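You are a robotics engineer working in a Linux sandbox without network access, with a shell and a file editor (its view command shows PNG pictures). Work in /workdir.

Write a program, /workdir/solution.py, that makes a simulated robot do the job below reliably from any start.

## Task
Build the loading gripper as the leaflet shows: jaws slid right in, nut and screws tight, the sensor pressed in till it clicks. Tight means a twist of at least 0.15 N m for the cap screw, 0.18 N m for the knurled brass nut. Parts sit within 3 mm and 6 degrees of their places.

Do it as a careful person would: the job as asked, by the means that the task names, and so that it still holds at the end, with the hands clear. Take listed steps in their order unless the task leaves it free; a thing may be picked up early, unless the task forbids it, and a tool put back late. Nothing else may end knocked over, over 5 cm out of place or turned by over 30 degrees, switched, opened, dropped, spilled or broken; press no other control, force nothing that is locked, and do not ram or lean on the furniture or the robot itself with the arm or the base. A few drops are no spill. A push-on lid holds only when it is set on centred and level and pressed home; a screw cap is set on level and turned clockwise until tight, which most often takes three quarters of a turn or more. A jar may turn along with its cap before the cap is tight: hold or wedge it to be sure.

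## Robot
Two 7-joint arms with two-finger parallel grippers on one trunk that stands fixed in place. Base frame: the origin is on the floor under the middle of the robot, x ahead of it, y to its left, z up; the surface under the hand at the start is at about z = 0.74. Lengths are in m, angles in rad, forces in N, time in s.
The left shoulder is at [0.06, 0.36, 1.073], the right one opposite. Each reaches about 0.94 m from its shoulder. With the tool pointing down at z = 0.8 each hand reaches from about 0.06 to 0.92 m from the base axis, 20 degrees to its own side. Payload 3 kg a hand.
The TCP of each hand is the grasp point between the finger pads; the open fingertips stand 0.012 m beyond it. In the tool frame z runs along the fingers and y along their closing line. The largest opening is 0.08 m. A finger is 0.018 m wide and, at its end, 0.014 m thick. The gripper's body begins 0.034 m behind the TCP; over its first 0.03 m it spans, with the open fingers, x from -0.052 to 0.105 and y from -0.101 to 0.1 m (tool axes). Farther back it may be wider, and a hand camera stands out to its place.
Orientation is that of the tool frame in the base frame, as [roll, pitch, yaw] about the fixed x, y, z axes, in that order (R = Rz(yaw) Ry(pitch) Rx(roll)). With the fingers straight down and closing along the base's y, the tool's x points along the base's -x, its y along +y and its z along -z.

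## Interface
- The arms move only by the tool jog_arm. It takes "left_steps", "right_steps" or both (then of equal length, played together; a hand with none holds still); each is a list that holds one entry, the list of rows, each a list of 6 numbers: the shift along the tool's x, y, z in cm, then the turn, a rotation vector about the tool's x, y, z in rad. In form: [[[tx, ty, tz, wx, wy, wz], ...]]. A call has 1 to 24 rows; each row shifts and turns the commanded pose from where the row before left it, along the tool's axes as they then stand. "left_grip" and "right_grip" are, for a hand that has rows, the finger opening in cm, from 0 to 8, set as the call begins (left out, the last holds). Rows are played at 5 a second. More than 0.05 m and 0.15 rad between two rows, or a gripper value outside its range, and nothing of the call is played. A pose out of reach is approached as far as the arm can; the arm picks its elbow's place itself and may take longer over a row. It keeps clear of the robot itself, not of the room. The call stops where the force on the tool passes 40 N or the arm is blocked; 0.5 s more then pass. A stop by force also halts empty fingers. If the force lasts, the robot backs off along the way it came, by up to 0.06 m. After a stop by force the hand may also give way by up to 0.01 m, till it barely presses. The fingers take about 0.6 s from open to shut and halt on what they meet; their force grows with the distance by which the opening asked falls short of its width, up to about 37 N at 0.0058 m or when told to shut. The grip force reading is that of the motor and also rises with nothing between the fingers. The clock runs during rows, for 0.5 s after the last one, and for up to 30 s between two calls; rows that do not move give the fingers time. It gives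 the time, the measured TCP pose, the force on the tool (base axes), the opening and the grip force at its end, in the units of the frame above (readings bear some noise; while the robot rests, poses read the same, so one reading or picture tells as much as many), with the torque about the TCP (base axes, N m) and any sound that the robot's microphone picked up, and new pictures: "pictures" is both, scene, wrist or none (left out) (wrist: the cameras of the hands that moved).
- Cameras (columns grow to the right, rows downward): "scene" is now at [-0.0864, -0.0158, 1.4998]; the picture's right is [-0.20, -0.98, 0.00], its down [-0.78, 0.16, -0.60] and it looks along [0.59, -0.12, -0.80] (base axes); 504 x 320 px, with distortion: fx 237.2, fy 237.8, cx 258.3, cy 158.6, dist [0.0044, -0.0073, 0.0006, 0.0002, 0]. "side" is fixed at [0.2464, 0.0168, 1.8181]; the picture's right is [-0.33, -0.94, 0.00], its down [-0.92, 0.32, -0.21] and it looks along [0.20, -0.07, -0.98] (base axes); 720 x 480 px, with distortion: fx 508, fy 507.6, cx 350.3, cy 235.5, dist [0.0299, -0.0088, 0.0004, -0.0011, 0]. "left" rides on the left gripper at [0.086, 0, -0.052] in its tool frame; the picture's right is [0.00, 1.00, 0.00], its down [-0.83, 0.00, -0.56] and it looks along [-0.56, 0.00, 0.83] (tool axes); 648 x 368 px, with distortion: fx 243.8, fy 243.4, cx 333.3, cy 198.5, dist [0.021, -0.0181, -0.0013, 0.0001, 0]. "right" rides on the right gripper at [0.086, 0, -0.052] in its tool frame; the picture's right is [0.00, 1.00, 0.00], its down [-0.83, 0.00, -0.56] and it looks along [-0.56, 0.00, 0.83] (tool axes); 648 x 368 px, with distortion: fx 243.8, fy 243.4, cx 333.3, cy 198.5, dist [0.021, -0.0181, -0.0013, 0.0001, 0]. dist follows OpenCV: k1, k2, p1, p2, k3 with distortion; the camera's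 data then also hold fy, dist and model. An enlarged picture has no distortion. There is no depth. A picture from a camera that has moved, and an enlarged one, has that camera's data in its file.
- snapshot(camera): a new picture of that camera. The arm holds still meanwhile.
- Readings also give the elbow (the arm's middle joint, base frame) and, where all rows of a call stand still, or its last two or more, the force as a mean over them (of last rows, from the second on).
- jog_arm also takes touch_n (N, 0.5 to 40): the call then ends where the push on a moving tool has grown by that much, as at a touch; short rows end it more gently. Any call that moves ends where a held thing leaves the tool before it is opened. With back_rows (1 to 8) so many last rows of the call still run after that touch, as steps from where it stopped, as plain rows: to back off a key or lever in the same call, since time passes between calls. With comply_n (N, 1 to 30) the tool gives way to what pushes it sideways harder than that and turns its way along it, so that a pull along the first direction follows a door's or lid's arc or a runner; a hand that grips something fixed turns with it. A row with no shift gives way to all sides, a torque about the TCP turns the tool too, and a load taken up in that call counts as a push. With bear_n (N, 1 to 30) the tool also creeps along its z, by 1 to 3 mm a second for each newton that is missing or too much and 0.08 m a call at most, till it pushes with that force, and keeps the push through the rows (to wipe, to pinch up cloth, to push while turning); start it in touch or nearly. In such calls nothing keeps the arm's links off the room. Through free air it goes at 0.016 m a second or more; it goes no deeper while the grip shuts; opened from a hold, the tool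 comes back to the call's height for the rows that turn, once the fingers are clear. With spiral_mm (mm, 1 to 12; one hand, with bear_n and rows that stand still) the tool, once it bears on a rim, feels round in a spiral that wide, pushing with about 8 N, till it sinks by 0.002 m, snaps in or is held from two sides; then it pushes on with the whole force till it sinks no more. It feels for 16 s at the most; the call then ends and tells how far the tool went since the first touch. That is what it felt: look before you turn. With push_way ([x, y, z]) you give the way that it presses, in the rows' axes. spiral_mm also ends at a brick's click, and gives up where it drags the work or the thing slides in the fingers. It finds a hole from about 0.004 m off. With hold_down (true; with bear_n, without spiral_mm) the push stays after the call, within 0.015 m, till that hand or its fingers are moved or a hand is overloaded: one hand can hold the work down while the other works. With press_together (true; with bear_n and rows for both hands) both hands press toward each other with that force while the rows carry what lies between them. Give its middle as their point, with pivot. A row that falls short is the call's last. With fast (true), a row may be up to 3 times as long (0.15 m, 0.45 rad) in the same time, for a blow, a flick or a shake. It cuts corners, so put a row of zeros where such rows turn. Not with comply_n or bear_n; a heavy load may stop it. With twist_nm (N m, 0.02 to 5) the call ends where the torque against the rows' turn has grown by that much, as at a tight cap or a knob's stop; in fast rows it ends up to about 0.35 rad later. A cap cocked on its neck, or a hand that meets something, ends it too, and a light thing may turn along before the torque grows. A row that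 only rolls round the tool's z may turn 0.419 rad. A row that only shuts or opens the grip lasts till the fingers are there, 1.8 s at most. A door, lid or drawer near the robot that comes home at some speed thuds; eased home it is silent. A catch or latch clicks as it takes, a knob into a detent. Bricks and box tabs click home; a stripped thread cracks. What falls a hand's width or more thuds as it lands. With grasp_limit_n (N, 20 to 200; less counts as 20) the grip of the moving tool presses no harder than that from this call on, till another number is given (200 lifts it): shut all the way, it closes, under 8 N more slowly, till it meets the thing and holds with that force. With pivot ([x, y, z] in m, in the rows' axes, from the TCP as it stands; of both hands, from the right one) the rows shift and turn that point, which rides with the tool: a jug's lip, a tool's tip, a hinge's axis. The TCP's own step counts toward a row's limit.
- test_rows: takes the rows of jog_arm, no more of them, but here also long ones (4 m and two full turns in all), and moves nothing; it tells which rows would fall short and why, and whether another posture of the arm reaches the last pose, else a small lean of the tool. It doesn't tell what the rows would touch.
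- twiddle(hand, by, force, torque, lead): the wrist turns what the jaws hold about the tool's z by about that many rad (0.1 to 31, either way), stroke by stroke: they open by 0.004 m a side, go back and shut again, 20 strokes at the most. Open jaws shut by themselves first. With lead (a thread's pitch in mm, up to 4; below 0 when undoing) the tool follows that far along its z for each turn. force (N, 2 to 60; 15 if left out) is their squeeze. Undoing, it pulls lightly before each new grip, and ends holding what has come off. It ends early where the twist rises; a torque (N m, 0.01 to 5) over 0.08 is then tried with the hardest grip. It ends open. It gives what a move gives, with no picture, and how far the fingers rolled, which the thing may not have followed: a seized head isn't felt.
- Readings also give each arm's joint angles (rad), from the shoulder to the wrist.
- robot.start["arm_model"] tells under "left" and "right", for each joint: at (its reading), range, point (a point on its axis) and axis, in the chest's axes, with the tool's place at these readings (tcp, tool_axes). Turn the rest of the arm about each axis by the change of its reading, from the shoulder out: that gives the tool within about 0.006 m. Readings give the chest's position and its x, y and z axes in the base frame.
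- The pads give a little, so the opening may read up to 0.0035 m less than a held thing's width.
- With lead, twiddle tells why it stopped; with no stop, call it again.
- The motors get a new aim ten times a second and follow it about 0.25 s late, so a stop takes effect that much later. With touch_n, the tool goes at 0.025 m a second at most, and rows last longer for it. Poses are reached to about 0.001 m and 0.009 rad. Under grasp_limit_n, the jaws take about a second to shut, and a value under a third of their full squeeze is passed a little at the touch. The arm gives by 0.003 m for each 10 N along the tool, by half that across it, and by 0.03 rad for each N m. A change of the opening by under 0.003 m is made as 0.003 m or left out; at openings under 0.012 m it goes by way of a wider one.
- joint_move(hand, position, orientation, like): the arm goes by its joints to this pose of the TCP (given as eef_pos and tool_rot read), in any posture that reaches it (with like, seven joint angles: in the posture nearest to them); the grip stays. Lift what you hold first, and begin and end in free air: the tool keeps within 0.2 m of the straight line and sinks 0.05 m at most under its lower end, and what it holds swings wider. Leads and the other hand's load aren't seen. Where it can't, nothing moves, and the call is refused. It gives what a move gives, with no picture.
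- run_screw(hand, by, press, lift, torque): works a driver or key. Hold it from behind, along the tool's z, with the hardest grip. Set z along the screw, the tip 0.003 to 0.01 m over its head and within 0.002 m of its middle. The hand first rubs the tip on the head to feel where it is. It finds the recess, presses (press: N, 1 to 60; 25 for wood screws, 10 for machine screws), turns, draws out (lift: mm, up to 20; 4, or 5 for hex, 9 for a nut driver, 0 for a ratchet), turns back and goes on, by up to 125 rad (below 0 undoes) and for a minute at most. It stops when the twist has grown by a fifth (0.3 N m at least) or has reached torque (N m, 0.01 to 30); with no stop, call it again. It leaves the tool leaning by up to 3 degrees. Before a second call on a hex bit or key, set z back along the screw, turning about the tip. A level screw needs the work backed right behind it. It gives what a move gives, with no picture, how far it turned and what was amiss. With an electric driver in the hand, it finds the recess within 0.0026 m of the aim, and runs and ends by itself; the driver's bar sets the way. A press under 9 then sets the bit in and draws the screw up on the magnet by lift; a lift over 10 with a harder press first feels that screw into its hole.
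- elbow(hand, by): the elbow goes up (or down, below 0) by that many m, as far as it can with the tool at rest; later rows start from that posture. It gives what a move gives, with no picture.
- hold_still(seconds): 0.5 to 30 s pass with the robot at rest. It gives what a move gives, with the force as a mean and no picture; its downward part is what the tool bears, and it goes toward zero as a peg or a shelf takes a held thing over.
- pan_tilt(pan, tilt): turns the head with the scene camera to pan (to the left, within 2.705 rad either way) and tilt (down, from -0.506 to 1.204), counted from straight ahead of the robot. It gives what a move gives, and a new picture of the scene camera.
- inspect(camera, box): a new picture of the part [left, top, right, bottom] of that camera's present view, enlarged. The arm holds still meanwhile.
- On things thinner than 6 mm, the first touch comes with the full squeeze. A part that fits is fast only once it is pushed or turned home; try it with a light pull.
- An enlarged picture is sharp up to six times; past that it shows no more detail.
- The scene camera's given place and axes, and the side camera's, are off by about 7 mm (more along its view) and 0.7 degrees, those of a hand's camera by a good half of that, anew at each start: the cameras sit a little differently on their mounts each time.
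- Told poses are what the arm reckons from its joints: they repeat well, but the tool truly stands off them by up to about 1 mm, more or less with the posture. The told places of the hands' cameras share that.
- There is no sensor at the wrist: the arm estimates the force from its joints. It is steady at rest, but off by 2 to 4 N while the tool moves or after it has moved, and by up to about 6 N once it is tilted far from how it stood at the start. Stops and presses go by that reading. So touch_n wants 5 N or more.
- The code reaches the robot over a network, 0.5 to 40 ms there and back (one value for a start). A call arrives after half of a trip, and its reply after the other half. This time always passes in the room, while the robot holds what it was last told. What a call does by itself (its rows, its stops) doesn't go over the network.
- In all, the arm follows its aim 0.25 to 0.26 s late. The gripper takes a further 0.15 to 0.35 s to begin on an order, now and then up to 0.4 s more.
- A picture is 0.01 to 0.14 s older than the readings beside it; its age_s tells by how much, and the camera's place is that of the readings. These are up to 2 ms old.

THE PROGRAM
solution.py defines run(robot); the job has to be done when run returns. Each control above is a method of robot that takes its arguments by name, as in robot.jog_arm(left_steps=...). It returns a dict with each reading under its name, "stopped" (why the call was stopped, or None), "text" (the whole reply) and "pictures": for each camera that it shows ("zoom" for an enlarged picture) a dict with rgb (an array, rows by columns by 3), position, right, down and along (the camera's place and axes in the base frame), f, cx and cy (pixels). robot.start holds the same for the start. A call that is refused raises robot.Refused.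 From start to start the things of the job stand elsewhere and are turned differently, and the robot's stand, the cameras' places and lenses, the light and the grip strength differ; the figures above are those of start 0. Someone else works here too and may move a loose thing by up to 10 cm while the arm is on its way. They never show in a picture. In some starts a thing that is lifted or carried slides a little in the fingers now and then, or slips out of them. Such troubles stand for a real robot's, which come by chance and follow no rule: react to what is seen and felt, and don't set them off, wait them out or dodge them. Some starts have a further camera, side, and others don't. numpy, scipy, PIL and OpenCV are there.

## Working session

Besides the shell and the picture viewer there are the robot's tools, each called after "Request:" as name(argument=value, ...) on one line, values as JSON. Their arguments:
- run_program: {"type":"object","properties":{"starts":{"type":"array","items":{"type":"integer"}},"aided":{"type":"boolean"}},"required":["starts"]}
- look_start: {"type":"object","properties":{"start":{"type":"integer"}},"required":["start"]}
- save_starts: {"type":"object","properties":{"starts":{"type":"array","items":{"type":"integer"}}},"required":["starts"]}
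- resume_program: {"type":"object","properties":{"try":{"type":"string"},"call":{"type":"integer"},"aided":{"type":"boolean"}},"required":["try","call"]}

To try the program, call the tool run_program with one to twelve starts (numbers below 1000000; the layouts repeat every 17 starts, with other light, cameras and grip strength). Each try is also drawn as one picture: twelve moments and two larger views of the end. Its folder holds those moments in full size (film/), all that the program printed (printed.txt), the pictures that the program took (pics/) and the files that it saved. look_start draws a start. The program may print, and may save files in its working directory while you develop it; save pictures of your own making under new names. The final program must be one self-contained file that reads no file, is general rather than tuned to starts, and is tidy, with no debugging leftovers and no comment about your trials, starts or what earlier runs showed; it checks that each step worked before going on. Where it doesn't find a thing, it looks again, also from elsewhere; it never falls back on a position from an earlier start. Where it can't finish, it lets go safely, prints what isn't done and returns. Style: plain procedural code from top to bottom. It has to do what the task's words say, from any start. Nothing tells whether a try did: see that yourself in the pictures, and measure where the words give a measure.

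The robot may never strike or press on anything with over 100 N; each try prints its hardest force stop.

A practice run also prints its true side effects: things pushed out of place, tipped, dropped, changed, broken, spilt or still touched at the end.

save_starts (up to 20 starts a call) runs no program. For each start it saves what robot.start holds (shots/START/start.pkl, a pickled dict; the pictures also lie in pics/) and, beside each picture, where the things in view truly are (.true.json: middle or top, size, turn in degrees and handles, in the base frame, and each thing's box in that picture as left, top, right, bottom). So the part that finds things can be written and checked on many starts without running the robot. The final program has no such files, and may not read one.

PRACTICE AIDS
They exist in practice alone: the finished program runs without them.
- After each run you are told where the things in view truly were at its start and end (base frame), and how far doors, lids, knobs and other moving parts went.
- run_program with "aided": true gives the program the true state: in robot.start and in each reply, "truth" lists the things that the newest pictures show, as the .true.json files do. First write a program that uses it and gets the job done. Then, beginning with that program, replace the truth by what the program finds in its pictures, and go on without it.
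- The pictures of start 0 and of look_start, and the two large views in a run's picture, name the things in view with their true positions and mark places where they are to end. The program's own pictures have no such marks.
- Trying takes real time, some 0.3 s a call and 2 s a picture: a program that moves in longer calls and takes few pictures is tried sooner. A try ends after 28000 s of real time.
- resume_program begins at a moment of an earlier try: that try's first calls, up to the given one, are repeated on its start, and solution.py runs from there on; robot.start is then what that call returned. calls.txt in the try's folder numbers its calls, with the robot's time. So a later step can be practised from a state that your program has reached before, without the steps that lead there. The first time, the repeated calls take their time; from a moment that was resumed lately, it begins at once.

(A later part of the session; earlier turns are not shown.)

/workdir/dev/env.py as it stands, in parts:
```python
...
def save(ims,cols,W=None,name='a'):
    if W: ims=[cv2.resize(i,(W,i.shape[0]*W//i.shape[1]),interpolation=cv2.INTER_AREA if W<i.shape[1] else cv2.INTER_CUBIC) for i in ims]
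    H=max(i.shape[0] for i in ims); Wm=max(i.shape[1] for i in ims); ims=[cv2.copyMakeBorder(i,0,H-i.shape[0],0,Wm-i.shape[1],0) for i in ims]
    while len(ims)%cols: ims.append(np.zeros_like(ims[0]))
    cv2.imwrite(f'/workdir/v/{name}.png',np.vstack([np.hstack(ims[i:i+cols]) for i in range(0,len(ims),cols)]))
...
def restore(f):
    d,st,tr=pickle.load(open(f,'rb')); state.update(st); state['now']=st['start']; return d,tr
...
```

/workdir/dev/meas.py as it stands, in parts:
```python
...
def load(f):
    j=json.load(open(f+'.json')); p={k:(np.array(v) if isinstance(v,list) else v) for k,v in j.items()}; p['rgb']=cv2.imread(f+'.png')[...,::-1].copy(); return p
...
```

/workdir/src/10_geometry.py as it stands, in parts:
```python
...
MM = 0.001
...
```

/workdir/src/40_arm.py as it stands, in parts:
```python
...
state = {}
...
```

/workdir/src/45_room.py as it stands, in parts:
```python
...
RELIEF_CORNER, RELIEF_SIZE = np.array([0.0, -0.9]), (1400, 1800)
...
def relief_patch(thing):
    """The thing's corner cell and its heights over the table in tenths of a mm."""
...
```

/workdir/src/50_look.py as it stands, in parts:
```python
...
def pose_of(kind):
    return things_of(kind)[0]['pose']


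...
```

```bash
cd /workdir && cat src/70*.py
```

```text
# ---------------------------------------------------------------- the steps of the leaflet
# Each step does only what is still to be done, so it can be begun again after a trouble.
# Heights are in mm over the floor of the slots, or over the foot of the part that takes the next.

POST_TOP, JAW_OUT, NUT_START, NUT_HOME, SCREW_START, SCREW_HOME, SENSOR_HOME = 50.5, 42, 59, 51, -0.5, -7.5, 38
PITCH = 1.25
STROKE = 240 * DEG  # the key fits its socket again after that
NUT_TWIST, SCREW_TWIST = 0.26, 0.38  # well over what counts as tight, since the arm only estimates the twist


def slot(i):
    return pose_of('chuck') @ turn(Z * 120 * i * DEG)


def on_slot(kind, i):
    """The fitted thing of this kind on a slot, or None."""
    return next((thing for thing in things_of(kind, at='fitted') if (inv(slot(i)) @ thing['pose'])[0, 3] > 0), None)


def fit_on_post(kind, height, lifts):
    def place():
        poses = [slot(0) @ shift(z=height * MM) @ turn(Z * np.pi / 3) @ spin for spin in SPINS[::8 if kind == 'star' else 1]]
        return site(poses, lifts, on=things_of('chuck')[0], at='fitted', entry=(POST_TOP - height) * MM)
    if not things_of(kind, at='fitted'):
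        carry(kind, place, lower)


def jaw_site(i):
    return site([slot(i) @ shift(JAW_OUT * MM)], sweep=[shift(x * MM) for x in (0, 25, 52)], on=things_of('chuck')[0], at='fitted',
                entry=0, above=0.08)


def slide_in(leg):
    """Sets the held jaw's nose on the ledge and slides it along its slot to the ring."""
    hand, pose = leg['hand'], bring(leg)[0]
    back = inv(state['held'][hand][1])
    arrive(hand, pose @ shift(51 * MM, 0, 3 * MM) @ back, 0.05)
    creep(hand, pose @ shift(51 * MM, 0, -0.3 * MM) @ back, 0.005)
    for out, speed in ((40, 0.007), (22, 0.02), (3, 0.02), (-1.5, 0.004)):
        if creep(hand, pose @ shift(out * MM, 0, -0.3 * MM) @ back, speed, 14 if out > 0 else 10) > 3.5 * MM:
            move(hand, pose @ shift(53 * MM) @ back, 0.02)
            raise Trouble('the jaw sticks in its slot')
    let_go(hand, pose, 'fitted')


def push_jaw(i):
    """Pushes a jaw that stands out of its place in again with the shut fingers, and checks it."""
    jaw = on_slot('jaw', i)
    shown = on_slot('finger', i) or jaw
    for _ in range(3):
        out = (inv(slot(i)) @ shown['pose'])[0, 3] - (JAW_OUT + 6 * (shown is not jaw)) * MM
        note('jaw', i, 'out', out / MM)
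        if out < 1.2 * MM:
            return
        behind = slot(i) @ shift((JAW_OUT + 26 + 9 + 4) * MM + out, 0, (17 + 12) * MM)
        hand, pose = go_over([behind @ turn(Z * yaw) @ DOWN for yaw in (0, np.pi)], 0.07)
        arrive(hand, raised(pose, 0.03), opening=0)
        if creep(hand, pose, 0.02) > 2 * MM:
            raise Trouble('the fingers do not get behind the jaw')
        creep(hand, shift(*-slot(i)[:3, 0] * (out + 6 * MM)) @ pose, 0.005, 10)
        move(hand, pose, 0.03)
        move(hand, hover_over(pose))
        for thing in riders(jaw):
            thing['pose'] = shift(*-slot(i)[:3, 0] * out) @ thing['pose']
        sight_base(look_at(shown), shown)
    raise Trouble('a jaw does not stay in')


def fit_jaws():
    for i in range(3):
        if not on_slot('jaw', i):
            carry('jaw', lambda: jaw_site(i), slide_in)
            checkpoint(f'jaw{i}')
        push_jaw(i)


def nut_site():
    return site([pose_of('chuck') @ shift(z=NUT_START * MM) @ spin for spin in SPINS], on=things_of('chuck')[0], at='fitted',
                entry=4 * MM, sweep=[turn(-Z * angle) for angle in (0, 1.0, 2.0, 3.1)], centred=True)


def start_nut(leg):
    """Sets the held nut on its thread and gives it half a turn."""
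    hand, pose = leg['hand'], bring(leg)[0]
    hold = state['held'][hand][1]
    arrive(hand, raised(pose, 7 * MM) @ inv(hold), 0.04)
    creep(hand, raised(pose, 3 * MM) @ inv(hold), 0.005)
    jog(hand, [STILL] * 8, bear_n=6)
    if (tool(hand) @ hold - pose)[2, 3] > 2.2 * MM:
        jog(hand, [STILL] * 3, bear_n=8, spiral_mm=3)
    note('  nut on', gap(pose, tool(hand) @ hold) / MM, reading(hand, 'force'))
    if (tool(hand) @ hold - pose)[2, 3] > 2.2 * MM:
        raise Trouble('the nut does not go on its thread')
    jog(hand, [gap(np.eye(4), hold @ turn(-Z * 0.14) @ inv(hold))] * 22, bear_n=6)
    note('  nut turned', gap(pose, tool(hand) @ hold) / MM, reading(hand, 'force'))
    let_go(hand, raised(pose, -0.5 * MM), 'fitted')


def turn_to_middle(hand, point):
    """The upright tool pose at this point, with the wrist at least a radian from its ends."""
    low, high = joint_range(hand)
    roll = reading(hand, 'joint angles')[6]
    return placed(turn(Z * (heading(tool(hand) @ DOWN) + SIDE[hand] * (np.clip(roll, low[6] + 1, high[6] - 1) - roll))) @ DOWN, point)


def twist_held(hand, angle):
    """Grips, turns on by that angle while the pads slip, and opens. Returns the twist that the thing withstood."""
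    grip(hand, 0)
    jog(hand, rolls(angle, 0.03))
    loaded = reading(hand, 'torque')[2]
    grip(hand, reading(hand, 'width') + 2 * PLAY)
    note('  twist', loaded - reading(hand, 'torque')[2], reading(hand, 'force'))
    return loaded - reading(hand, 'torque')[2]


def tighten_nut(nut):
    hand, pose = go_over([shift(*nut['pose'][:2, 3], nut['pose'][2, 3] + 13.5 * MM) @ spin @ DOWN for spin in SPINS], 0.05, 26.6 * MM, nut)
    height = (inv(pose_of('chuck')) @ nut['pose'])[2, 3] / MM
    resight_body(hand)
    for _ in range(6):
        grasp = placed(turn(Z * heading(tool(hand) @ DOWN)) @ DOWN, apply(pose_of('chuck'), Z * (height + 13.5) * MM))
        if tool(hand)[2, 3] > grasp[2, 3] + 0.02:
            arrive(hand, raised(grasp, 0.015), 0.06, opening=0.038)
        if creep(hand, grasp, 0.015) > 2 * MM:
            raise Trouble('the fingers came down on the nut')
        reply = call('twiddle', hand=hand, by=31, force=25, lead=PITCH, torque=NUT_TWIST)
        say('  twiddle', hand, reply)
        state['aim'][hand] = tool(hand)
        height = max(height - PITCH * abs(reply['fingers rolled']) / (2 * np.pi), NUT_HOME)
        nut['pose'] = pose_of('chuck') @ shift(z=height * MM)
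        if 'twist' in reply['text'] and height < NUT_HOME + 2:
            arrive(hand, turn_to_middle(hand, apply(pose_of('chuck'), Z * (NUT_HOME + 13.5) * MM)), 0.02)
            if twist_held(hand, 0.36) > 0.19:
                break
    else:
        raise Trouble('the nut does not get tight')
    nut['pose'] = pose_of('chuck') @ shift(z=NUT_HOME * MM)
    move(hand, hover_over(tool(hand)), 0.1)
    grip(hand, 0.06)
    seen, score = sight_fitted(hand, nut)
    if not sits(nut, seen, score):
        raise Trouble('the nut is not down on the star')
    sight_fitted(hand, things_of('star')[0])


def fit_nut():
    if not things_of('nut', at='fitted'):
        carry('nut', nut_site, start_nut)
        checkpoint('nut on')
    tighten_nut(things_of('nut')[0])


def fit_fingers():
    for i in range(3):
        jaw = on_slot('jaw', i)
        if not on_slot('finger', i):
            carry('finger', lambda: site([jaw['pose'] @ shift(6 * MM, 0, 27 * MM)], (0.2,), on=jaw, at='fitted', entry=7 * MM), lower)
            checkpoint(f'finger{i}')


def screw_site(finger):
    return site(alike('screw', finger['pose'] @ shift(z=SCREW_START * MM)), (0, 2), on=finger, at='fitted', entry=(9.5 - SCREW_START) * MM)


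def key_site(finger, screw):
    """The key's tip a little over the screw's head, with room for a whole stroke of the wrist."""
    tip = shift(*finger['pose'][:2, 3], screw['pose'][2, 3] + 30 * MM)
    return site([tip @ spin for spin in SPINS], on=finger, screw=screw, at='screw', entry=0, above=0.03, centred=True,
                sweep=[turn(-Z * angle) for angle in np.linspace(0, STROKE, 5)])


def screw_height(hand, screw, finger):
    """Measures how high the screw's tip stands over the finger's foot (mm)."""
    base = sight_slider(hand, finger)
    view, shape = close_up(hand, screw, 10 * MM), SHAPES['screw']
    others = screens(view, screw)
    poses = [fit_pose(view, shape, base @ shift(z=z * MM), [0.3 * MM, 0.3 * MM, 2 * MM] + [0.002] * 3, others, 1.5 * MM)[0]
             for z in np.arange(SCREW_HOME, 4, 2)]
    score, seen = max(((edge_share(view, shape, pose, others), pose) for pose in poses), key=lambda pair: pair[0])
    note('  screw', gap(base, seen) / MM, round(score, 2))
    show(view, shape, seen, others)
    if score < 0.35:
        forget(screw)
        raise Trouble('the screw is not in its hole')
    screw['pose'] = seen
    return gap(base, seen)[2] / MM


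def drive(leg):
    """Runs a screw home with the held key, stroke by stroke, till it withstands the twist."""
    hand, finger, screw = leg['hand'], leg['site']['on'], leg['site']['screw']
    bring(leg)
    upright, tight = turn(Z * heading(tool(hand) @ DOWN)) @ DOWN, False
    for stroke in range(16):
        if stroke % 4 == 0:
            height, tip = screw_height(hand, screw, finger), state['held'][hand][1][:3, 3]
        arrive(hand, placed(upright, apply(finger['pose'], Z * (max(height, SCREW_HOME) + 26) * MM)) @ shift(*-tip), 0.04)
        jog(hand, [STILL] * 5, bear_n=7)
        z0 = (inv(finger['pose']) @ tool(hand) @ shift(*tip))[:3, 3] / MM
        turning = {'pivot': tip.tolist(), 'twist_nm': SCREW_TWIST}
        if jog(hand, rolls(STROKE, 0.41 if height > SCREW_HOME + 1.6 else 0.18), bear_n=7, **turning)['stopped']:
            jog(hand, rolls(-0.15, 0.05), pivot=tip.tolist())
            tight = 'torque' in (jog(hand, rolls(0.45, 0.02), **turning)['stopped'] or '')
            jog(hand, rolls(-0.12, 0.05), pivot=tip.tolist())
        note('  stroke', stroke, round(height, 1), z0, (inv(finger['pose']) @ tool(hand) @ shift(*tip))[:3, 3] / MM, reading(hand, 'joint angles')[6], tight)
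        height -= PITCH * STROKE / (2 * np.pi)
        turned = wrap(heading(upright @ DOWN) - heading(tool(hand) @ DOWN) - STROKE / 2) + STROKE / 2
        clear = (apply(finger['pose'], Z * (max(height, SCREW_HOME) + 34) * MM) - apply(tool(hand), tip))[2]
        jog(hand, [[0, 0, -clear / 2, 0, 0, 0]] * 2 + [STILL] + rolls(-turned, 0.41), pivot=tip.tolist())
        state['aim'][hand] = tool(hand)
        if tight:
            break
    move(hand, raised(tool(hand), 0.02), 0.05)
    screw['tight'] = screw_height(hand, screw, finger) < SCREW_HOME + 0.8 and tight
    if not screw['tight']:
        raise Trouble('the screw is not tight yet')


def fit_screws():
    for i in range(3):
        if not on_slot('screw', i):
            carry('screw', lambda: screw_site(on_slot('finger', i)), lower)
            checkpoint(f'screw{i}')
    for i in range(3):
        if not on_slot('screw', i).get('tight'):
            carry('key', lambda: key_site(on_slot('finger', i), on_slot('screw', i)), drive)
            checkpoint(f'tight{i}')
    if not things_of('key', at='stand'):
        carry('key', stand_site, lower)


def press_sensor(sensor):
    """Presses the sensor home with the shut fingers."""
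    top = Z * (SENSOR_HOME + 46 + 12) * MM
    hand, pose = go_over([pose_of('holder') @ shift(*top) @ spin @ DOWN for spin in SPINS], 0.05, without=sensor)
    resight_body(hand)
    pose = placed(pose, apply(pose_of('holder'), top))
    arrive(hand, raised(pose, 0.008), 0.05, opening=0)
    say('  press', hand, move(hand, raised(pose, -0.018), 0.004, touch_n=33))
    note('  pressed', gap(pose, tool(hand)) / MM)
    move(hand, raised(pose, 0.02), 0.03)
    move(hand, hover_over(pose), opening=0.06)
    sensor['pose'] = pose_of('holder') @ shift(z=SENSOR_HOME * MM)
    seen, score = sight_fitted(hand, sensor)
    clicked = 'snap' in state['sounds'] or 'click' in state['sounds']
    if not sits(sensor, seen, score) or not (clicked or gap(sensor['pose'], seen)[2] < 0.4 * MM):
        raise Trouble('the sensor has not clicked home')


def fit_sensor():
    holder = things_of('holder')[0]
    if not things_of('sensor', at='fitted'):
        state['sounds'] = ''
        carry('sensor', lambda: site(alike('sensor', holder['pose'] @ shift(z=(SENSOR_HOME + 2) * MM)), (0, 3), on=holder, at='fitted',
                                     entry=18 * MM), lower)
        checkpoint('sensor in')
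    press_sensor(things_of('sensor')[0])


def check_jaws():
    for i in range(3):
        sight_base(look_at(on_slot('finger', i)), on_slot('finger', i))
        push_jaw(i)


STEPS = [('finding the parts', 2, survey), ('the ring', 8, fit_on_post, 'ring', 0, (0.5, 4, 6, 8, 10)), ('the jaws', 14, fit_jaws),
         ('the buffer', 8, fit_on_post, 'buffer', 24, (0.5, 4)), ('the star', 8, fit_on_post, 'star', 38, (0.3,)),
         ('the nut', 8, fit_nut), ('the fingers', 14, fit_fingers), ('the screws', 20, fit_screws), ('the sensor', 8, fit_sensor),
         ('the last check', 4, check_jaws)]


def leave():
    """Leaves nothing in the hands and takes them out of the way."""
    for hand, (thing, _) in list(state['held'].items()):
        if thing['kind'] == 'key' and thing['puts'] < 5 and things_of('stand'):
            carry('key', stand_site, lower)
        else:
            put_down(hand)
    for hand in HANDS:
        travel(hand, parking(hand))


def work(steps):
    for i, (name, *step) in enumerate(steps):
        try:
            persist(*step)
            checkpoint(name)
        except Trouble as trouble:
            print(f'Stopped at {name}: {trouble}. Not done: {", ".join(step[0] for step in steps[i:])}.')
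            for hand in HANDS:
                persist(2, lift_clear, hand)
            return
    print('The loading gripper is built.')


def run(robot):
    begin(robot)
    try:
        work(STEPS)
        persist(3, leave)
    except Trouble as trouble:
        print(f'The hands could not be cleared away: {trouble}.')
```

```bash
cd /workdir && for k in 1 2 3 4 5 6 7 8; do echo "== $k"; grep -E "calibrate|fitted|nut on|twist|nut turned" runs/035_start$k/log.txt | cut -c1-170 | head -30; done 2>&1 | cut -c1-150 | head -120
```

```text
== 1
[39 c32] calibrate right [ 0.402  0.284 -0.524 -1.854  1.397 -1.307  0.146 -0.06  -3.529 -1.213  0.592  0.272] [0.581 0.71  0.854 0.531 0.365 0.458] 5
[62 c48] calibrate left [ 0.195  0.39  -0.631  0.937 -0.924  1.834 -3.747 -3.608 -3.472 -1.725  1.038  0.001] [0.137 0.623 0.726 0.836 0.445 0.586] 5
[62 c48] plan ring left to fitted 2.93 [0.528 0.232 0.752] tilts [15, 15] grip [-1.812  0.    23.761]
[122 c76]   fitted ring [ 0.442 -0.082  0.724 -6.367  3.458  0.   ] 0.88
[122 c76] plan jaw left to fitted 0.4 [0.531 0.312 0.757] tilts [0, 0] grip [ 0.  0. 28.]
[139 c87] plan jaw left to fitted 0.38 [0.503 0.231 0.757] tilts [0, 0] grip [ 0.  0. 28.]
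[177 c118]   fitted jaw [ 0.387 -0.096  1.417 -3.63  -4.564  4.969] 0.87
[177 c118] plan jaw left to fitted 1.25 [0.539 0.156 0.757] tilts [0, 0] grip [ 0.  0. 28.]
[212 c145] plan jaw left to fitted 0.43 [ 0.415 -0.02   0.837] tilts [0, 0] grip [ 0.  0. 28.]
[226 c154] plan jaw left to fitted 5.26 [0.629 0.215 0.757] tilts [0, 0] grip [-12.   0.  28.]
[268 c186]   fitted jaw [-0.434  0.401  0.881  7.745 -1.401 -2.97 ] 0.87
== 2
[43 c32] calibrate right [ 1.264 -1.493 -0.319  7.248  1.128 -1.97   1.85  -0.254  2.909 -2.379 -3.837  0.148] [0.62  0.571 0.848 0.408 0.531 0.5  ] 5
[66 c48] calibrate left [ 0.079 -0.344 -0.564  0.098 -1.673  0.808 -1.055 -1.675 -2.     1.722  2.712 -2.537] [0.759 0.603 1.044 0.694 0.228 0.602] 5
[66 c48] plan ring left to fitted 2.86 [0.295 0.073 0.752] tilts [30, 30] grip [ 3.5    0.    23.062]
[110 c59] plan ring left to fitted 2.89 [0.392 0.049 0.752] tilts [30, 30] grip [ 3.5    0.    23.062]
[144 c88]   fitted ring [-0.09  -0.064  0.688  0.795  0.361 -0.   ] 0.94
[144 c88] plan jaw left to fitted 0.45 [0.547 0.267 0.757] tilts [0, 0] grip [ 0.  0. 28.]
[180 c118]   fitted jaw [-0.837  0.045  0.735 -4.    -1.903 -0.189] 0.91
[180 c118] plan jaw left to fitted 0.62 [0.426 0.169 0.757] tilts [0, 0] grip [ 0.  0. 28.]
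[218 c149]   fitted jaw [-0.401 -0.236  0.416 -2.763 -3.587 -0.999] 0.93
[218 c149] plan jaw left to fitted 1.65 [0.44  0.103 0.757] tilts [0, 0] grip [ 0.  0. 28.]
[255 c180]   fitted jaw [-0.799 -0.126  0.926  1.223 -3.323 -0.891] 0.93
[255 c180] plan buffer left to fitted 0.79 [0.531 0.121 0.747] tilts [0, 0] grip [ 4.5  0.  15. ]
[293 c210]   fitted buffer [ 0.152  0.395  0.593 -1.284 -0.175 -0.   ] 0.97
[293 c210] plan star left to fitted 1.14 [ 0.342 -0.279  0.746] tilts [0, 0] grip [ 0.   0.  17.5]
[323 c238]   fitted star [-0.144 -0.081  0.932 -0.328  5.03  -4.565] 0.86
[323 c238] plan nut right to fitted 1.87 [ 0.404 -0.391  0.746] tilts [0, 0] grip [ 0.   0.  13.5]
[353 c260]   nut on [-0.166  0.025  0.414 -0.476 -3.377  1.005] [-0.7 -0.4  4.9]
[358 c261]   nut turned [    0.2      -0.166    -0.485    -0.394    -4.309 -3082.183] [-2.3 -4.2  7.2]
[363 c267]   fitted nut [ 0.841 -0.176  0.895 -2.965 -4.536 -0.   ] 0.89
[363 c267] CHECKPOINT nut on
[526 c277] STOP twiddle the twist at the wrist rose to the torque asked for
[526 c277]   twiddle [509.6 -19.6 860.2] -119 lean 0.2 F [-0.9 -0.7  0.7] T [-0.05 -0.05  0.1 ] w 0.0385 0.1 ['fingers rolled: 0.017', 'strokes: 2', '
[532 c281]   twist 0.27 [-0.9  1.2  0.4]
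[535 c286]   fitted nut [-0.295  0.197  1.062 -0.765  2.987  0.   ] 0.93
[535 c288]   fitted star [  0.869   0.021   1.042   3.202  -1.407 -19.772] 0.8
[535 c288] plan finger right to fitted 0.44 [0.318 0.264 0.765] tilts [0, 0] grip [-21.5   0.   40. ]
[564 c316]   fitted finger [ 0.307  0.337 -0.166  1.693 -8.326  4.56 ] 0.9
[564 c316] plan finger right to fitted 0.58 [0.424 0.286 0.765] tilts [0, 0] grip [-21.5   0.   40. ]
[594 c344]   fitted finger [-0.146 -0.278 -0.76   1.346 -0.828 -5.344] 0.84
[594 c344] plan finger right to fitted 0.55 [0.64  0.115 0.765] tilts [0, 0] grip [-21.5   0.   40. ]
== 3
[40 c32] calibrate right [ 6.488  2.652 -0.614  3.618 -3.809  3.97   3.552  2.107  2.66   3.508  6.903 -3.117] [0.285 0.182 0.135 0.199 0.623 0.75 ] 3
[62 c48] calibrate left [-0.261 -0.208 -0.528  0.774 -2.026  4.236  3.962 -1.819 -7.324  1.046  6.452  4.275] [0.908 2.107 0.634 3.646 0.306 4.31 ] 5
[62 c48] plan ring left to fitted 2.91 [0.585 0.435 0.752] tilts [15, 15] grip [-1.812  0.    23.761]
[123 c76]   fitted ring [0.043 0.257 0.569 1.786 3.377 0.   ] 0.94
[123 c76] plan jaw left to fitted 0.28 [0.559 0.259 0.757] tilts [0, 0] grip [ 0.  0. 28.]
[158 c106]   fitted jaw [ 0.328  0.115  1.138 -5.313 -3.899  3.847] 0.89
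[158 c106] plan jaw left to fitted 0.39 [0.712 0.455 0.757] tilts [0, 0] grip [ 0.  0. 28.]
[192 c137]   fitted jaw [ 0.102 -0.046  0.74  -1.037 -0.392  0.453] 0.91
[225 c161] plan jaw left to fitted 0.33 [ 0.46  -0.03   0.757] tilts [0, 0] grip [ 0.  0. 28.]
[261 c192]   fitted jaw [-0.183 -0.378  1.05   0.747 -4.358 -7.044] 0.94
[261 c192] plan buffer left to fitted 1.24 [0.705 0.207 0.747] tilts [0, 0] grip [ 0.  0. 13.]
[291 c220]   fitted buffer [-0.156  0.198  0.729  0.936 -1.112  0.   ] 0.95
[291 c220] plan star left to fitted 1.2 [0.455 0.096 0.746] tilts [0, 0] grip [ 0.   0.  17.5]
[319 c248]   fitted star [-0.236  0.067  1.014  0.606  4.08  -0.094] 0.89
[319 c248] plan nut right to fitted 0.82 [ 0.497 -0.291  0.746] tilts [0, 0] grip [ 0.   0.  13.5]
[345 c270]   nut on [-0.523  0.365  0.525 -2.059  3.376 -0.789] [-0.9 -4.6  5.8]
[350 c271]   nut turned [    0.387     0.449    -0.475     1.35     -1.588 -3078.968] [-1.8 -3.7  2.6]
[355 c277]   fitted nut [ 0.767 -0.186  0.763 -3.245 -1.469  0.   ] 0.93
[355 c277] CHECKPOINT nut on
[516 c287] STOP twiddle the twist at the wrist rose to the torque asked for
[516 c287]   twiddle [609.6  79.4 860.7] -118 lean 0.0 F [0.9 0.2 0.2] T [-0.26  0.26  0.29] w 0.0387 0.0 ['fingers rolled: 0.384', 'strokes: 2', 'sto
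[522 c291]   twist 0.5 [1.  0.2 0.5]
[525 c296]   fitted nut [-0.399  0.517  1.124  2.207  1.054  0.   ] 0.9
[525 c298]   fitted star [  0.919  -0.148   0.913   4.87   -1.062 -30.709] 0.87
[525 c298] plan finger left to fitted 0.79 [0.483 0.413 0.765] tilts [0, 0] grip [-21.5   0.   40. ]
[556 c327]   fitted finger [ 0.011  0.064 -0.945 -4.436  5.202 -0.237] 0.74
[556 c327] plan finger left to fitted 0.57 [0.715 0.38  0.765] tilts [0, 0] grip [-21.5   0.   40. ]
[576 c345] plan finger left to fitted 0.61 [0.485 0.206 0.765] tilts [0, 0] grip [-21.5   0.   40. ]
[606 c374]   fitted finger [ 0.301  0.453 -0.562  2.089 -6.461  8.189] 0.84
== 4
[38 c32] calibrate right [ 2.91   2.895 -0.794  3.502 -1.547 -7.518  4.66   2.472 -5.045  6.148 -8.679  3.249] [0.614 5.096 7.557 0.953 2.884 2.552] 5
[61 c48] calibrate left [-0.753 -0.865 -0.571  0.455 -0.429  0.696  2.238 -0.235  8.58  -5.514  5.242 -4.032] [0.461 0.701 0.647 0.635 0.389 0.522] 5
[61 c48] plan ring left to fitted 2.89 [ 0.338 -0.044  0.752] tilts [30, 30] grip [-3.5    0.    23.062]
[122 c76]   fitted ring [ 0.07   0.122  0.738 -0.613  3.609  0.   ] 0.95
[122 c76] plan jaw left to fitted 0.47 [0.384 0.069 0.757] tilts [0, 0] grip [ 0.  0. 28.]
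[161 c107]   fitted jaw [-0.542 -0.283  1.139 -2.759 -0.732 -0.379] 0.87
[161 c107] plan jaw left to fitted 0.57 [0.445 0.185 0.757] tilts [0, 0] grip [ 0.  0. 28.]
[203 c138]   fitted jaw [-0.163  0.243  0.841 -2.444  1.476  1.623] 0.87
[203 c138] plan jaw left to fitted 1.59 [0.531 0.109 0.757] tilts [0, 0] grip [ 0.  0. 28.]
[244 c169]   fitted jaw [-0.894  0.114  1.035  6.204 -1.455  2.457] 0.89
[244 c169] plan buffer left to fitted 0.75 [0.446 0.102 0.747] tilts [0, 0] grip [ 0.  0. 13.]
[274 c197]   fitted buffer [ 0.1   -0.141  0.773  0.902  0.68   0.   ] 0.97
[274 c197] plan star left to fitted 1.28 [ 0.459 -0.167  0.746] tilts [0, 0] grip [ 0.   0.  17.5]
[306 c225]   fitted star [-0.058 -0.133  1.096 -0.332  0.679 -3.428] 0.81
[306 c225] plan nut right to fitted 0.82 [ 0.508 -0.484  0.746] tilts [0, 0] grip [ 0.   0.  13.5]
[333 c247]   nut on [-0.144  0.332  0.182 -1.253  0.997 -2.991] [-2.1 -0.9  4.4]
[338 c248]   nut turned [    0.593     0.436    -0.62      2.834    -5.606 -3083.17 ] [-2.1 -1.9  5.7]
[343 c254]   fitted nut [ 1.074  0.006  1.107 -0.428 -5.47   0.   ] 0.86
[343 c254] CHECKPOINT nut on
[500 c264] STOP twiddle the twist at the wrist rose to the torque asked for
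[500 c264]   twiddle [559.4 -68.1 860.1] -101 lean 0.4 F [0.1 0.1 1.1] T [ 0.14 -0.07  0.  ] w 0.0407 0.0 ['fingers rolled: 0.803', 'strokes: 2', 'sto
[506 c268]   twist 0.21000000000000002 [ 0.   0.3 -1.2]
[510 c273]   fitted nut [-0.608  0.118  1.062  1.299  1.76   0.   ] 0.92
[510 c275]   fitted star [ 1.141 -0.033  1.144  2.031 -2.31  -9.712] 0.9
[510 c275] plan finger left to fitted 0.85 [0.588 0.275 0.765] tilts [0, 0] grip [-21.5   0.   40. ]
[542 c304]   fitted finger [ 0.022  0.078 -0.531 -3.2    2.481  7.898] 0.71
[542 c304] plan finger left to fitted 0.66 [0.507 0.298 0.765] tilts [0, 0] grip [-21.5   0.   40. ]
[574 c333]   fitted finger [ 0.973  0.132 -0.739  0.176 -7.846  1.026] 0.85
[574 c333] plan finger left to fitted 1.61 [0.647 0.041 0.765] tilts [0, 0] grip [-21.5   0.   40. ]
[605 c362]   fitted finger [  0.724   0.027  -0.925   1.051 -10.203   1.206] 0.84
== 5
[42 c32] calibrate right [-8.213  1.131 -0.49   2.752  2.039 -1.011 -4.369 -1.681 -0.538  7.667 -6.263 -1.138] [0.339 0.36  0.467 0.727 0.488 0.362] 3
[66 c48] calibrate left [-0.389  0.351 -0.417  0.825  0.793 -0.149 -1.942 -3.731 -1.388  0.476  6.825 -9.477] [0.283 0.596 0.717 0.803 0.313 0.531] 5
[137 c78] plan ring right to fitted 2.91 [0.417 0.138 0.752] tilts [15, 15] grip [-1.812  0.    23.761]
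[170 c106]   fitted ring [ 0.315 -0.445  0.832  3.024  0.641 -0.   ] 0.92
[170 c106] plan jaw right to fitted 0.47 [0.56  0.229 0.757] tilts [0, 0] grip [ 0.  0. 28.]
[207 c136]   fitted jaw [-0.352  0.411  0.956  0.124 -2.205  1.92 ] 0.91
[207 c136] plan jaw left to fitted 0.85 [0.484 0.366 0.757] tilts [0, 0] grip [ 0.  0. 28.]
[245 c166] onward jaw left to fitted 0.99
[263 c182]   fitted jaw [-0.274 -0.248  0.54  -1.091  3.24  -3.744] 0.9
[294 c206] plan jaw left to fitted 0.27 [0.34  0.01  0.757] tilts [0, 0] grip [ 0.  0. 28.]
[330 c237]   fitted jaw [-0.589 -0.101  0.852 -0.617 -3.463  4.086] 0.94
== 6
[41 c32] calibrate right [ 5.338 -0.671 -0.055  0.407 -5.858  2.42   2.049  4.065 -4.607 -1.629  4.704  1.257] [0.403 0.409 1.545 0.509 0.768 0.488] 5
[64 c48] calibrate left [-0.39  -1.066 -0.458 -1.611 -0.602  0.133  1.034  1.596 -6.008 -1.213 -0.378 -4.761] [0.329 0.422 0.841 1.109 0.611 0.452] 5
[64 c48] plan ring left to fitted 2.92 [ 0.487 -0.091  0.752] tilts [15, 15] grip [-1.812  0.    23.761]
```

```bash
cd /workdir && cat dev/lg.sh dev/e8.py | head -80; ls runs/035_start2 | head -30; ls shots | head -30; nproc; free -g
```

```text
#!/bin/bash
# lg.sh RUN [tail lines]
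sed 's/  */ /g' /workdir/runs/$1*/log.txt | grep -v ' found ' | cut -c1-${3:-200} | tail -${2:-60}


def roll_rows(angle, step=0.41):
    n = int(np.ceil(abs(angle) / step)); return [[0,0,0,0,0,angle/n]]*n

def spin(hand, angle, step, **o):
    tip = state['held'][hand][1][:3,3]
    aim = state['aim'][hand]
    r = jog(hand, roll_rows(angle, step), pivot=tip.tolist(), **o)
    return r

def drive(leg):
    hand, finger, screw = leg['hand'], leg['site']['on'], leg['site']['screw']
    bring(leg)
    screw_height(hand, screw, finger)
    hold = state['held'][hand][1]; note('hold', hold[:3,3]/MM, hold[:3,2], joint_range(hand), reading(hand,'joint angles'))
    low, high = joint_range(hand)
    roll = reading(hand, 'joint angles')[6]
    want = (low[6]+high[6])/2 + SIDE[hand]*2.1
    yaw = heading(tool(hand) @ DOWN) + SIDE[hand]*(want-roll)
    xy = finger['pose'][:2,3]; z0 = finger['pose'][2,3]
    def at(z, a=0): return shift(*xy, z0+z*MM) @ turn(Z*(yaw-a)) @ DOWN @ shift(*-hold[:3,3])
    def tell(tag, r):
        p = tool(hand) @ hold
        note(tag, 'tip', ((p[:3,3]-[*xy,z0])/MM).round(2), 'a', round(wrap(yaw-heading(tool(hand)@DOWN)),2), 'j7', reading(hand,'joint angles')[6], 'F', reading(hand,'force'), 'T', reading(hand,'torque'), r['stopped'], heard(r))
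        return (p[2,3]-z0)/MM
    travel(hand, at(50))
    top = 24.5
    arrive(hand, at(top+1.5), 0.04)
    for k in range(11):
        z = tell('bear', jog(hand, [STILL]*4, bear_n=7))
        if k < 2:
            for _ in range(3): z = tell(' slow', spin(hand, 0.47, 0.1, bear_n=7, twist_nm=0.35))
            r = spin(hand, 4.19-1.41, 0.41, bear_n=7, twist_nm=0.35)
        elif k < 6: r = spin(hand, 4.19, 0.41, bear_n=7, twist_nm=0.35)
        else: r = spin(hand, 4.19, 0.18, bear_n=7, twist_nm=0.35)
        z = tell('turn', r)
        if r['stopped'] and k > 5:
            tell('rest', call('hold_still', seconds=0.5))
            tell('back', spin(hand, -0.15, 0.05))
            tell('again', spin(hand, 0.4, 0.02, twist_nm=0.4))
            tell('back', spin(hand, -0.12, 0.05))
            move(hand, raised(tool(hand), 0.03), 0.03); screw_height(hand, screw, finger)
            break
        tell('up', move(hand, raised(tool(hand), 0.008), 0.03))
        back = -(wrap(yaw-heading(tool(hand)@DOWN)-2)+2)
        spin(hand, back, 0.41); state['aim'][hand] = tool(hand)
        if k % 2 == 0: screw_height(hand, screw, finger)
        tell('down', move(hand, at(z+5), 0.03))

def run(robot):
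    resume(robot,'/workdir/runs/032_start0/screw2.pkl'); state['calls']=447
    try:
        for i in (1,):
            carry('key', lambda: key_site(on_slot('finger', i), on_slot('screw', i)), drive)
        deliver('key', stand_site)
        checkpoint('key back')
        work(STEPS[8:])
        persist(3, leave)
    except Trouble as trouble:
        print(f'The hands could not be cleared away: {trouble}.')
calls.txt
film
film.png
finding_the_parts.pkl
finger0.pkl
finger1.pkl
finger2.pkl
jaw0.pkl
jaw1.pkl
jaw2.pkl
log.txt
look59.pkl
nut_on.pkl
pics
printed.txt
s0052.jpg
s0052.pkl
s0055.jpg
s0055.pkl
s0064.jpg
s0064.pkl
s0067.jpg
s0067.pkl
s0074.jpg
s0074.pkl
s0078.jpg
s0078.pkl
s0088.jpg
s0088.pkl
s0092.jpg
0
1
10
11
12
13
14
15
16
2
3
4
5
6
7
8
9
2
               total        used        free      shared  buff/cache   available
Mem:               3           0           3           0           0           3
Swap:              0           0           0
```

```bash
cd /workdir && python3 - <<'E'
import re,glob
for k in (2,3,4,5,7,8):
    L=open(f'runs/035_start{k}/log.txt').read().splitlines()
    for i,l in enumerate(L):
        if 'fitted jaw' in l or 'sticks' in l:
            j=i
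            while 'held' not in L[j]: j-=1
            seg=[x for x in L[j:i+1] if 'creep' in x]
            out=[]
            for x in seg:
                n=[float(v) for v in re.findall(r'-?\d+\.?\d*(?:e-?\d+)?',x.split('creep')[1])[:9]]
                out.append(f"({n[0]:.1f},{n[2]:.1f}|{n[8]:.0f})")
            print(k,'STICK' if 'sticks' in l else 'ok   ',' '.join(out), re.sub(' +',' ',L[j].split('held')[1])[:52])
E
```

```text
2 ok    (0.4,0.4|-2) (0.1,0.5|-1) (0.6,1.1|1) (0.1,1.1|1) (0.5,0.9|-1)  [ 0.114 0.03 -0.059 0.625 1.227 -0.36 ] 0.83 0.83 1
2 ok    (0.5,0.2|-1) (1.5,-0.0|-1) (0.4,0.6|0) (-0.2,1.1|-2) (0.8,1.2|-1)  [ 0.085 0.032 -0.051 0.23 1.761 -0.426] 0.89 0.89 1
2 ok    (-0.3,0.6|-2) (-0.2,0.8|-2) (-0.0,1.3|0) (-0.2,1.3|0) (0.8,1.3|-1)  [ 0.001 0.007 0.007 -4.429 -0.709 -0.463] 0.85 0.85
3 ok    (-0.2,0.1|-2) (-0.7,0.3|-1) (0.1,0.9|-2) (0.1,0.8|-1) (-1.1,1.0|-1)  [ 0.026 0.046 -0.073 -7.896 -0.555 -0.618] 0.86 0.8
3 ok    (0.7,0.1|-3) (2.5,0.3|0) (0.3,1.4|-0) (-0.0,1.5|2) (1.3,1.3|3)  [ 0.23 0.024 -0.146 -1.093 0.927 -0.557] 0.87 0.87 
3 ok    (-0.0,0.7|-2) (0.3,1.0|-0) (-0.1,1.0|0) (-0.0,1.2|0) (1.6,1.3|-2)  [ 0.084 0.005 -0.038 -3.716 0.403 -0.874] 0.84 0.84
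4 ok    (0.5,0.3|0) (0.5,0.5|1) (-0.1,1.2|2) (-0.3,1.0|3) (1.2,1.1|2)  [ 0.346 0.005 -0.175 1.368 3.026 -0.251] 0.78 0.78 
4 ok    (0.5,0.4|-2) (-7.8,0.2|-2) (-0.8,0.2|-3) (-0.2,0.5|-3) (-0.1,0.8|-2) (-0.8,0.9|-2)  [0.019 0.009 0.034 0.675 2.289 0.263] 0.82 0.82 17.
4 ok    (-0.7,0.2|1) (-0.4,0.5|-0) (-0.2,1.2|2) (-0.9,0.9|2) (0.9,1.0|2)  [-0.38 -0.023 0.226 2.399 -2.346 0.074] 0.76 0.76 1
5 ok    (0.4,0.2|-0) (0.3,0.4|0) (0.4,1.2|-1) (-0.1,1.3|1) (1.2,1.2|2)  [ 0.04 -0.009 0.017 1.269 0.004 0.596] 0.82 0.82 17
5 STICK (-0.8,-0.2|1) (-3.8,-0.3|-0)  [ 0.147 -0.061 -0.102 6.945 0.041 1.705] 0.88 0.88 
5 ok    (0.0,0.1|1) (0.1,0.3|1) (-0.1,0.8|2) (0.7,1.1|2) (-1.1,1.1|3)  [-0.085 -0.009 0.052 0.981 -0.733 -0.086] 0.9 0.9 1
5 ok    (-0.2,0.6|2) (-0.1,0.5|1) (0.2,1.1|-0) (0.2,1.2|3) (1.2,1.3|2)  [ 0.072 -0.01 -0.024 0.565 0.371 0.208] 0.85 0.85 1
7 ok    (-0.3,0.3|1) (-0.2,0.5|1) (-0.0,0.8|1) (0.2,0.9|0) (-1.0,1.0|0)  [ 0.145 0.014 -0.102 -5.188 1.048 0.443] 0.89 0.89 
7 ok    (-0.2,0.3|-1) (0.3,0.5|1) (-0.2,0.7|1) (0.4,0.7|2) (-1.1,0.6|1)  [-0.086 -0.014 0.028 0.952 -1.309 0.772] 0.89 0.89 
7 ok    (0.3,0.9|-0) (-0.5,0.8|0) (0.1,1.0|-1) (0.0,1.3|2) (1.2,1.4|0)  [ 0.114 0.01 -0.043 1.853 1.183 0.021] 0.85 0.85 18
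8 ok    (-0.1,0.5|-3) (0.7,0.8|-0) (0.2,1.0|-2) (0.2,1.1|1) (-1.1,1.1|1)  [ 0.247 -0.017 -0.14 -0.435 1.25 0.346] 0.82 0.82 1
8 ok    (-0.3,0.5|-3) (-0.8,-0.0|-4) (-0.6,0.5|-4) (0.3,0.6|-0) (-1.0,0.6|0)  [ 0.044 -0.045 -0.043 3.105 0.874 1.257] 0.86 0.86 
8 ok    (0.0,0.5|-1) (0.4,1.0|1) (0.3,1.1|1) (0.4,1.2|-0) (0.8,1.3|-1)  [-0.162 0.028 0.108 -2.94 -1.493 -1.1 ] 0.79 0.79 1
```

```bash
cd /workdir && cat dev/t5.py dev/t6.py; for k in 3 5 7 8; do echo == $k; grep -E "TROUBLE|found|CHECKPOINT" runs/035_start$k/log.txt | sed 's/  */ /g' | cut -c1-110 | uniq -f2 | tail -22; done; python3 -c "
import json,glob
f=glob.glob('shots/8/pics/*true.json')+glob.glob('shots/8/*true.json');print(f)
print(json.dumps(json.load(open(f[0])))[:900])"
```

```text
exec(open('/workdir/dev/env.py').read())
print({k:len(g['pose']) for k,g in GRIPS.items()})
for f in sys.argv[1:]:
    (views,close),tr=restore(f)
    def prep(v):
        w=make_view(dict(rgb=v['rgb'],right=X,down=Y,along=Z,position=Z,f=v['f'],cx=0,cy=0)); w.update(v); return w
    views=[prep(v) for v in views]
    if len(state['things'])<6:
        n=note; note=lambda *a:0; take_stock(views); note=n
    def do(kind,mk):
        for i in range(4):
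            th=[t for t in things_of(kind) if t['at']!='fitted'][0]; t0=time.time()
            try: leg=plan(th,mk())
            except Trouble as e: print('!!!',e); th['at']='fitted'; th['pose']=mk()['poses'][0]; return th
            print('      t',round(time.time()-t0,1),'lift',round((leg['to'][2,3]-leg['site']['poses'][0][2,3])/MM,1))
            th['pose']=placed(leg['to'],[*leg['to'][:2,3],leg['site']['poses'][0][2,3]]); th['at']=leg['site']['at']
            if th['at']=='fitted': return th
    do('ring',lambda:post_site('ring',0,(0.5,4,6,8,10)))
    jaws=[do('jaw',lambda:jaw_site(s)) for s in slots()]
    do('buffer',lambda:post_site('buffer',24,(0.5,4)))
    do('star',lambda:post_site('star',38,(0.3,)))
    do('nut',nut_site)['pose']=pose_of('chuck')@shift(z=.051)
    fs=[do('finger',lambda:finger_site(j)) for j in jaws]
    for f in fs: do('screw',lambda:screw_site(f))
    do('sensor',sensor_site)
exec(open('/workdir/dev/env.py').read())
ims=[]
for f,kind in (('035_start1/look154','jaw'),('035_start6/look143','jaw'),(sorted(glob.glob('/workdir/runs/035_start3/look*'))[-1][14:-4],'finger')):
    d,tr=restore(f'/workdir/runs/{f}.pkl'); v=prep(d[0]); k=things_of(kind)[-1]; print(k['pose'],k['score'])
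    im=overlay(v,[(SHAPES[kind],k['pose'])],3); c=(project(v,middle_of(k))*3).astype(int)
    im=cv2.copyMakeBorder(im,200,200,200,200,0)
    ims.append(im[c[1]:c[1]+400,c[0]:c[0]+400])
save(ims,3)
== 3
[62 c48] found jaw [0.641 0.176 0.757] -15 0.79
[62 c48] found sensor [ 0.669 -0.276 0.75 ] 158 0.78
[62 c48] found jaw [0.712 0.455 0.757] -78 0.73
[62 c48] found jaw [0.559 0.259 0.757] 139 0.73
[62 c48] found screw [ 0.709 -0.099 0.746] 19 0.89
[62 c48] found screw [ 0.61 -0.044 0.746] -102 0.88
[62 c48] found screw [ 0.647 -0.183 0.746] 97 0.88
[62 c48] CHECKPOINT finding the parts
[123 c76] CHECKPOINT the ring
[158 c106] CHECKPOINT jaw0
[192 c137] CHECKPOINT jaw1
[261 c192] CHECKPOINT jaw2
[261 c192] CHECKPOINT the jaws
[291 c220] CHECKPOINT the buffer
[319 c248] CHECKPOINT the star
[355 c277] CHECKPOINT nut on
[525 c298] CHECKPOINT the nut
[556 c327] CHECKPOINT finger0
[573 c342] TROUBLE the finger slipped out of the left hand
[576 c345] found finger [0.705 0.149 0.751] -149 0.69
[606 c374] CHECKPOINT finger1
[606 c374] TROUBLE no hand can take a finger to its place
== 5
[66 c48] found stand with key [ 0.579 -0.313 0.796] 97 0.85
[66 c48] found finger [0.388 0.344 0.765] 172 0.83
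[66 c48] found rack [ 0.46 -0.29 0.754] -90 0.82
[66 c48] found finger [0.557 0.331 0.765] -110 0.77
[66 c48] found star [ 0.411 -0.128 0.746] 116 0.89
[66 c48] found buffer [0.614 0.055 0.747] 1 0.79
[66 c48] found ring [0.417 0.138 0.752] -4 0.71
[66 c48] found nut [ 0.537 -0.452 0.746] -1 0.47
[66 c48] found jaw [0.56 0.229 0.757] 168 0.86
[66 c48] found jaw [0.516 0.146 0.757] -11 0.82
[66 c48] found jaw [0.484 0.366 0.757] -144 0.71
[66 c48] found screw [ 0.499 -0.161 0.746] -108 0.81
[66 c48] found screw [ 0.614 -0.138 0.746] -71 0.78
[66 c48] found screw [ 0.403 -0.396 0.746] 151 0.71
[137 c78] CHECKPOINT finding the parts
[170 c106] CHECKPOINT the ring
[207 c136] CHECKPOINT jaw0
[240 c162] TROUBLE the jaw sticks in its slot
[263 c182] CHECKPOINT jaw1
[330 c237] CHECKPOINT jaw2
[330 c237] CHECKPOINT the jaws
[330 c237] TROUBLE no hand can take a buffer to its place
== 7
[62 c48] found buffer [0.805 0.23 0.747] -4 0.81
[62 c48] found ring [0.456 0.174 0.752] 2 0.72
[62 c48] found jaw [0.531 0.306 0.757] 82 0.84
[62 c48] found jaw [0.776 0.15 0.757] -39 0.84
[62 c48] found jaw [0.656 0.343 0.757] -134 0.8
[62 c48] found sensor [ 0.549 -0.307 0.75 ] -128 0.77
[62 c48] found screw [ 0.497 -0.127 0.746] 15 0.88
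[62 c48] found screw [ 0.612 -0.151 0.746] -58 0.85
[62 c48] found screw [ 0.659 -0.122 0.746] -21 0.85
[62 c48] CHECKPOINT finding the parts
[124 c76] CHECKPOINT the ring
[158 c106] CHECKPOINT jaw0
[194 c137] CHECKPOINT jaw1
[259 c191] CHECKPOINT jaw2
[259 c191] CHECKPOINT the jaws
[289 c219] CHECKPOINT the buffer
[318 c247] CHECKPOINT the star
[354 c276] CHECKPOINT nut on
[526 c297] CHECKPOINT the nut
[558 c326] CHECKPOINT finger0
[586 c354] CHECKPOINT finger1
[586 c354] TROUBLE no hand can take a finger to its place
== 8
[57 c42] found jaw [0.716 0.333 0.757] 153 0.73
[57 c42] found screw [ 0.544 -0.118 0.763] -88 1.03
[57 c42] found screw [ 0.633 -0.168 0.746] -130 0.95
[57 c42] found screw [ 0.756 -0.173 0.746] -49 0.87
[57 c42] CHECKPOINT finding the parts
[117 c70] CHECKPOINT the ring
[152 c100] CHECKPOINT jaw0
[187 c131] CHECKPOINT jaw1
[221 c162] CHECKPOINT jaw2
[221 c162] CHECKPOINT the jaws
[256 c190] CHECKPOINT the buffer
[288 c218] CHECKPOINT the star
[327 c247] CHECKPOINT nut on
[531 c280] CHECKPOINT the nut
[563 c309] CHECKPOINT finger0
[592 c337] CHECKPOINT finger1
[654 c391] CHECKPOINT finger2
[654 c391] CHECKPOINT the fingers
[688 c420] CHECKPOINT screw0
[725 c450] CHECKPOINT screw1
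[817 c503] CHECKPOINT screw2
[817 c503] TROUBLE no hand can take a key to its place
['shots/8/pics/000_side.true.json', 'shots/8/pics/000_scene.true.json', 'shots/8/pics/000_right.true.json', 'shots/8/pics/000_left.true.json']
{"time_s": 0.0, "things": [{"name": "base jaw", "centre": [0.626, 0.256, 0.757], "size": [0.052, 0.026, 0.034], "yaw": -42.0, "tilt": 0, "foot_top_z": [0.74, 0.774], "box": [423, 272, 452, 293]}, {"name": "gripper finger", "centre": [0.538, 0.435, 0.765], "size": [0.047, 0.022, 0.05], "yaw": -135.0, "tilt": 0, "foot_top_z": [0.74, 0.79], "box": [524, 267, 552, 292]}, {"name": "base jaw", "centre": [0.718, 0.33, 0.757], "size": [0.052, 0.026, 0.034], "yaw": 149.0, "tilt": 0, "foot_top_z": [0.74, 0.774], "box": [440, 326, 470, 351]}, {"name": "gripper finger", "centre": [0.606, 0.077, 0.765], "size": [0.047, 0.022, 0.05], "yaw": -167.0, "tilt": 0, "foot_top_z": [0.74, 0.79], "box": [354, 226, 369, 248]}, {"name": "base jaw", "centre": [0.811, 0.437, 0.757], "size": [0.052, 0.026, 0.034], "yaw": 122.0, "tilt": 0, "foot_top_z": [0.74, 0.774], "box": [473, 399, 505, 416]}, {"name": "gripper f
```

```bash
cd /workdir && cat >> dev/env.py <<'E'
def topdown(extra=(),box=(0.25,0.95,-0.55,0.55),z=0.75):
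    r=np.zeros(RELIEF_SIZE,np.uint16)
    for t in state['things']:
        if t['at']!='hand':
            (i,j),p=relief_patch(t); w=r[i:i+p.shape[0],j:j+p.shape[1]]; np.maximum(w,p,out=w)
    im=cv2.applyColorMap(np.uint8(np.clip(r/1300*255,0,255)),cv2.COLORMAP_TURBO); im[r==0]=255
    for pts,c in extra:
        for p in pts:
            i,j=((p[:2]-RELIEF_CORNER)/MM).astype(int); cv2.circle(im,(int(j),int(i)),1,c,-1)
    a,b=((np.array([box[0],box[2]])-RELIEF_CORNER)/MM).astype(int),((np.array([box[1],box[3]])-RELIEF_CORNER)/MM).astype(int)
    return cv2.resize(im[a[0]:b[0],a[1]:b[1]][::-1,::-1],None,fx=z,fy=z,interpolation=cv2.INTER_AREA)
E
python3 - <<'E'
exec(open('/workdir/dev/env.py').read())
ims=[]
for f in ('3/finger1','5/the_jaws','7/finger1','8/screw2'):
    restore(f'runs/035_start{f}.pkl'); ims.append(topdown()); print(f,pose_of('chuck')[:3,3],pose_of('stand')[:3,3],pose_of('rack')[:3,3])
save(ims,2)
E
```

```text
3/finger1 [0.61  0.08  0.795] [ 0.734 -0.179  0.74 ] [ 0.56  -0.191  0.74 ]
5/the_jaws [ 0.51  -0.02   0.795] [ 0.579 -0.313  0.74 ] [ 0.46 -0.29  0.74]
7/finger1 [0.661 0.03  0.795] [ 0.795 -0.146  0.74 ] [ 0.527 -0.159  0.74 ]
8/screw2 [0.71  0.08  0.796] [ 0.836 -0.195  0.74 ] [ 0.545 -0.143  0.74 ]
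```

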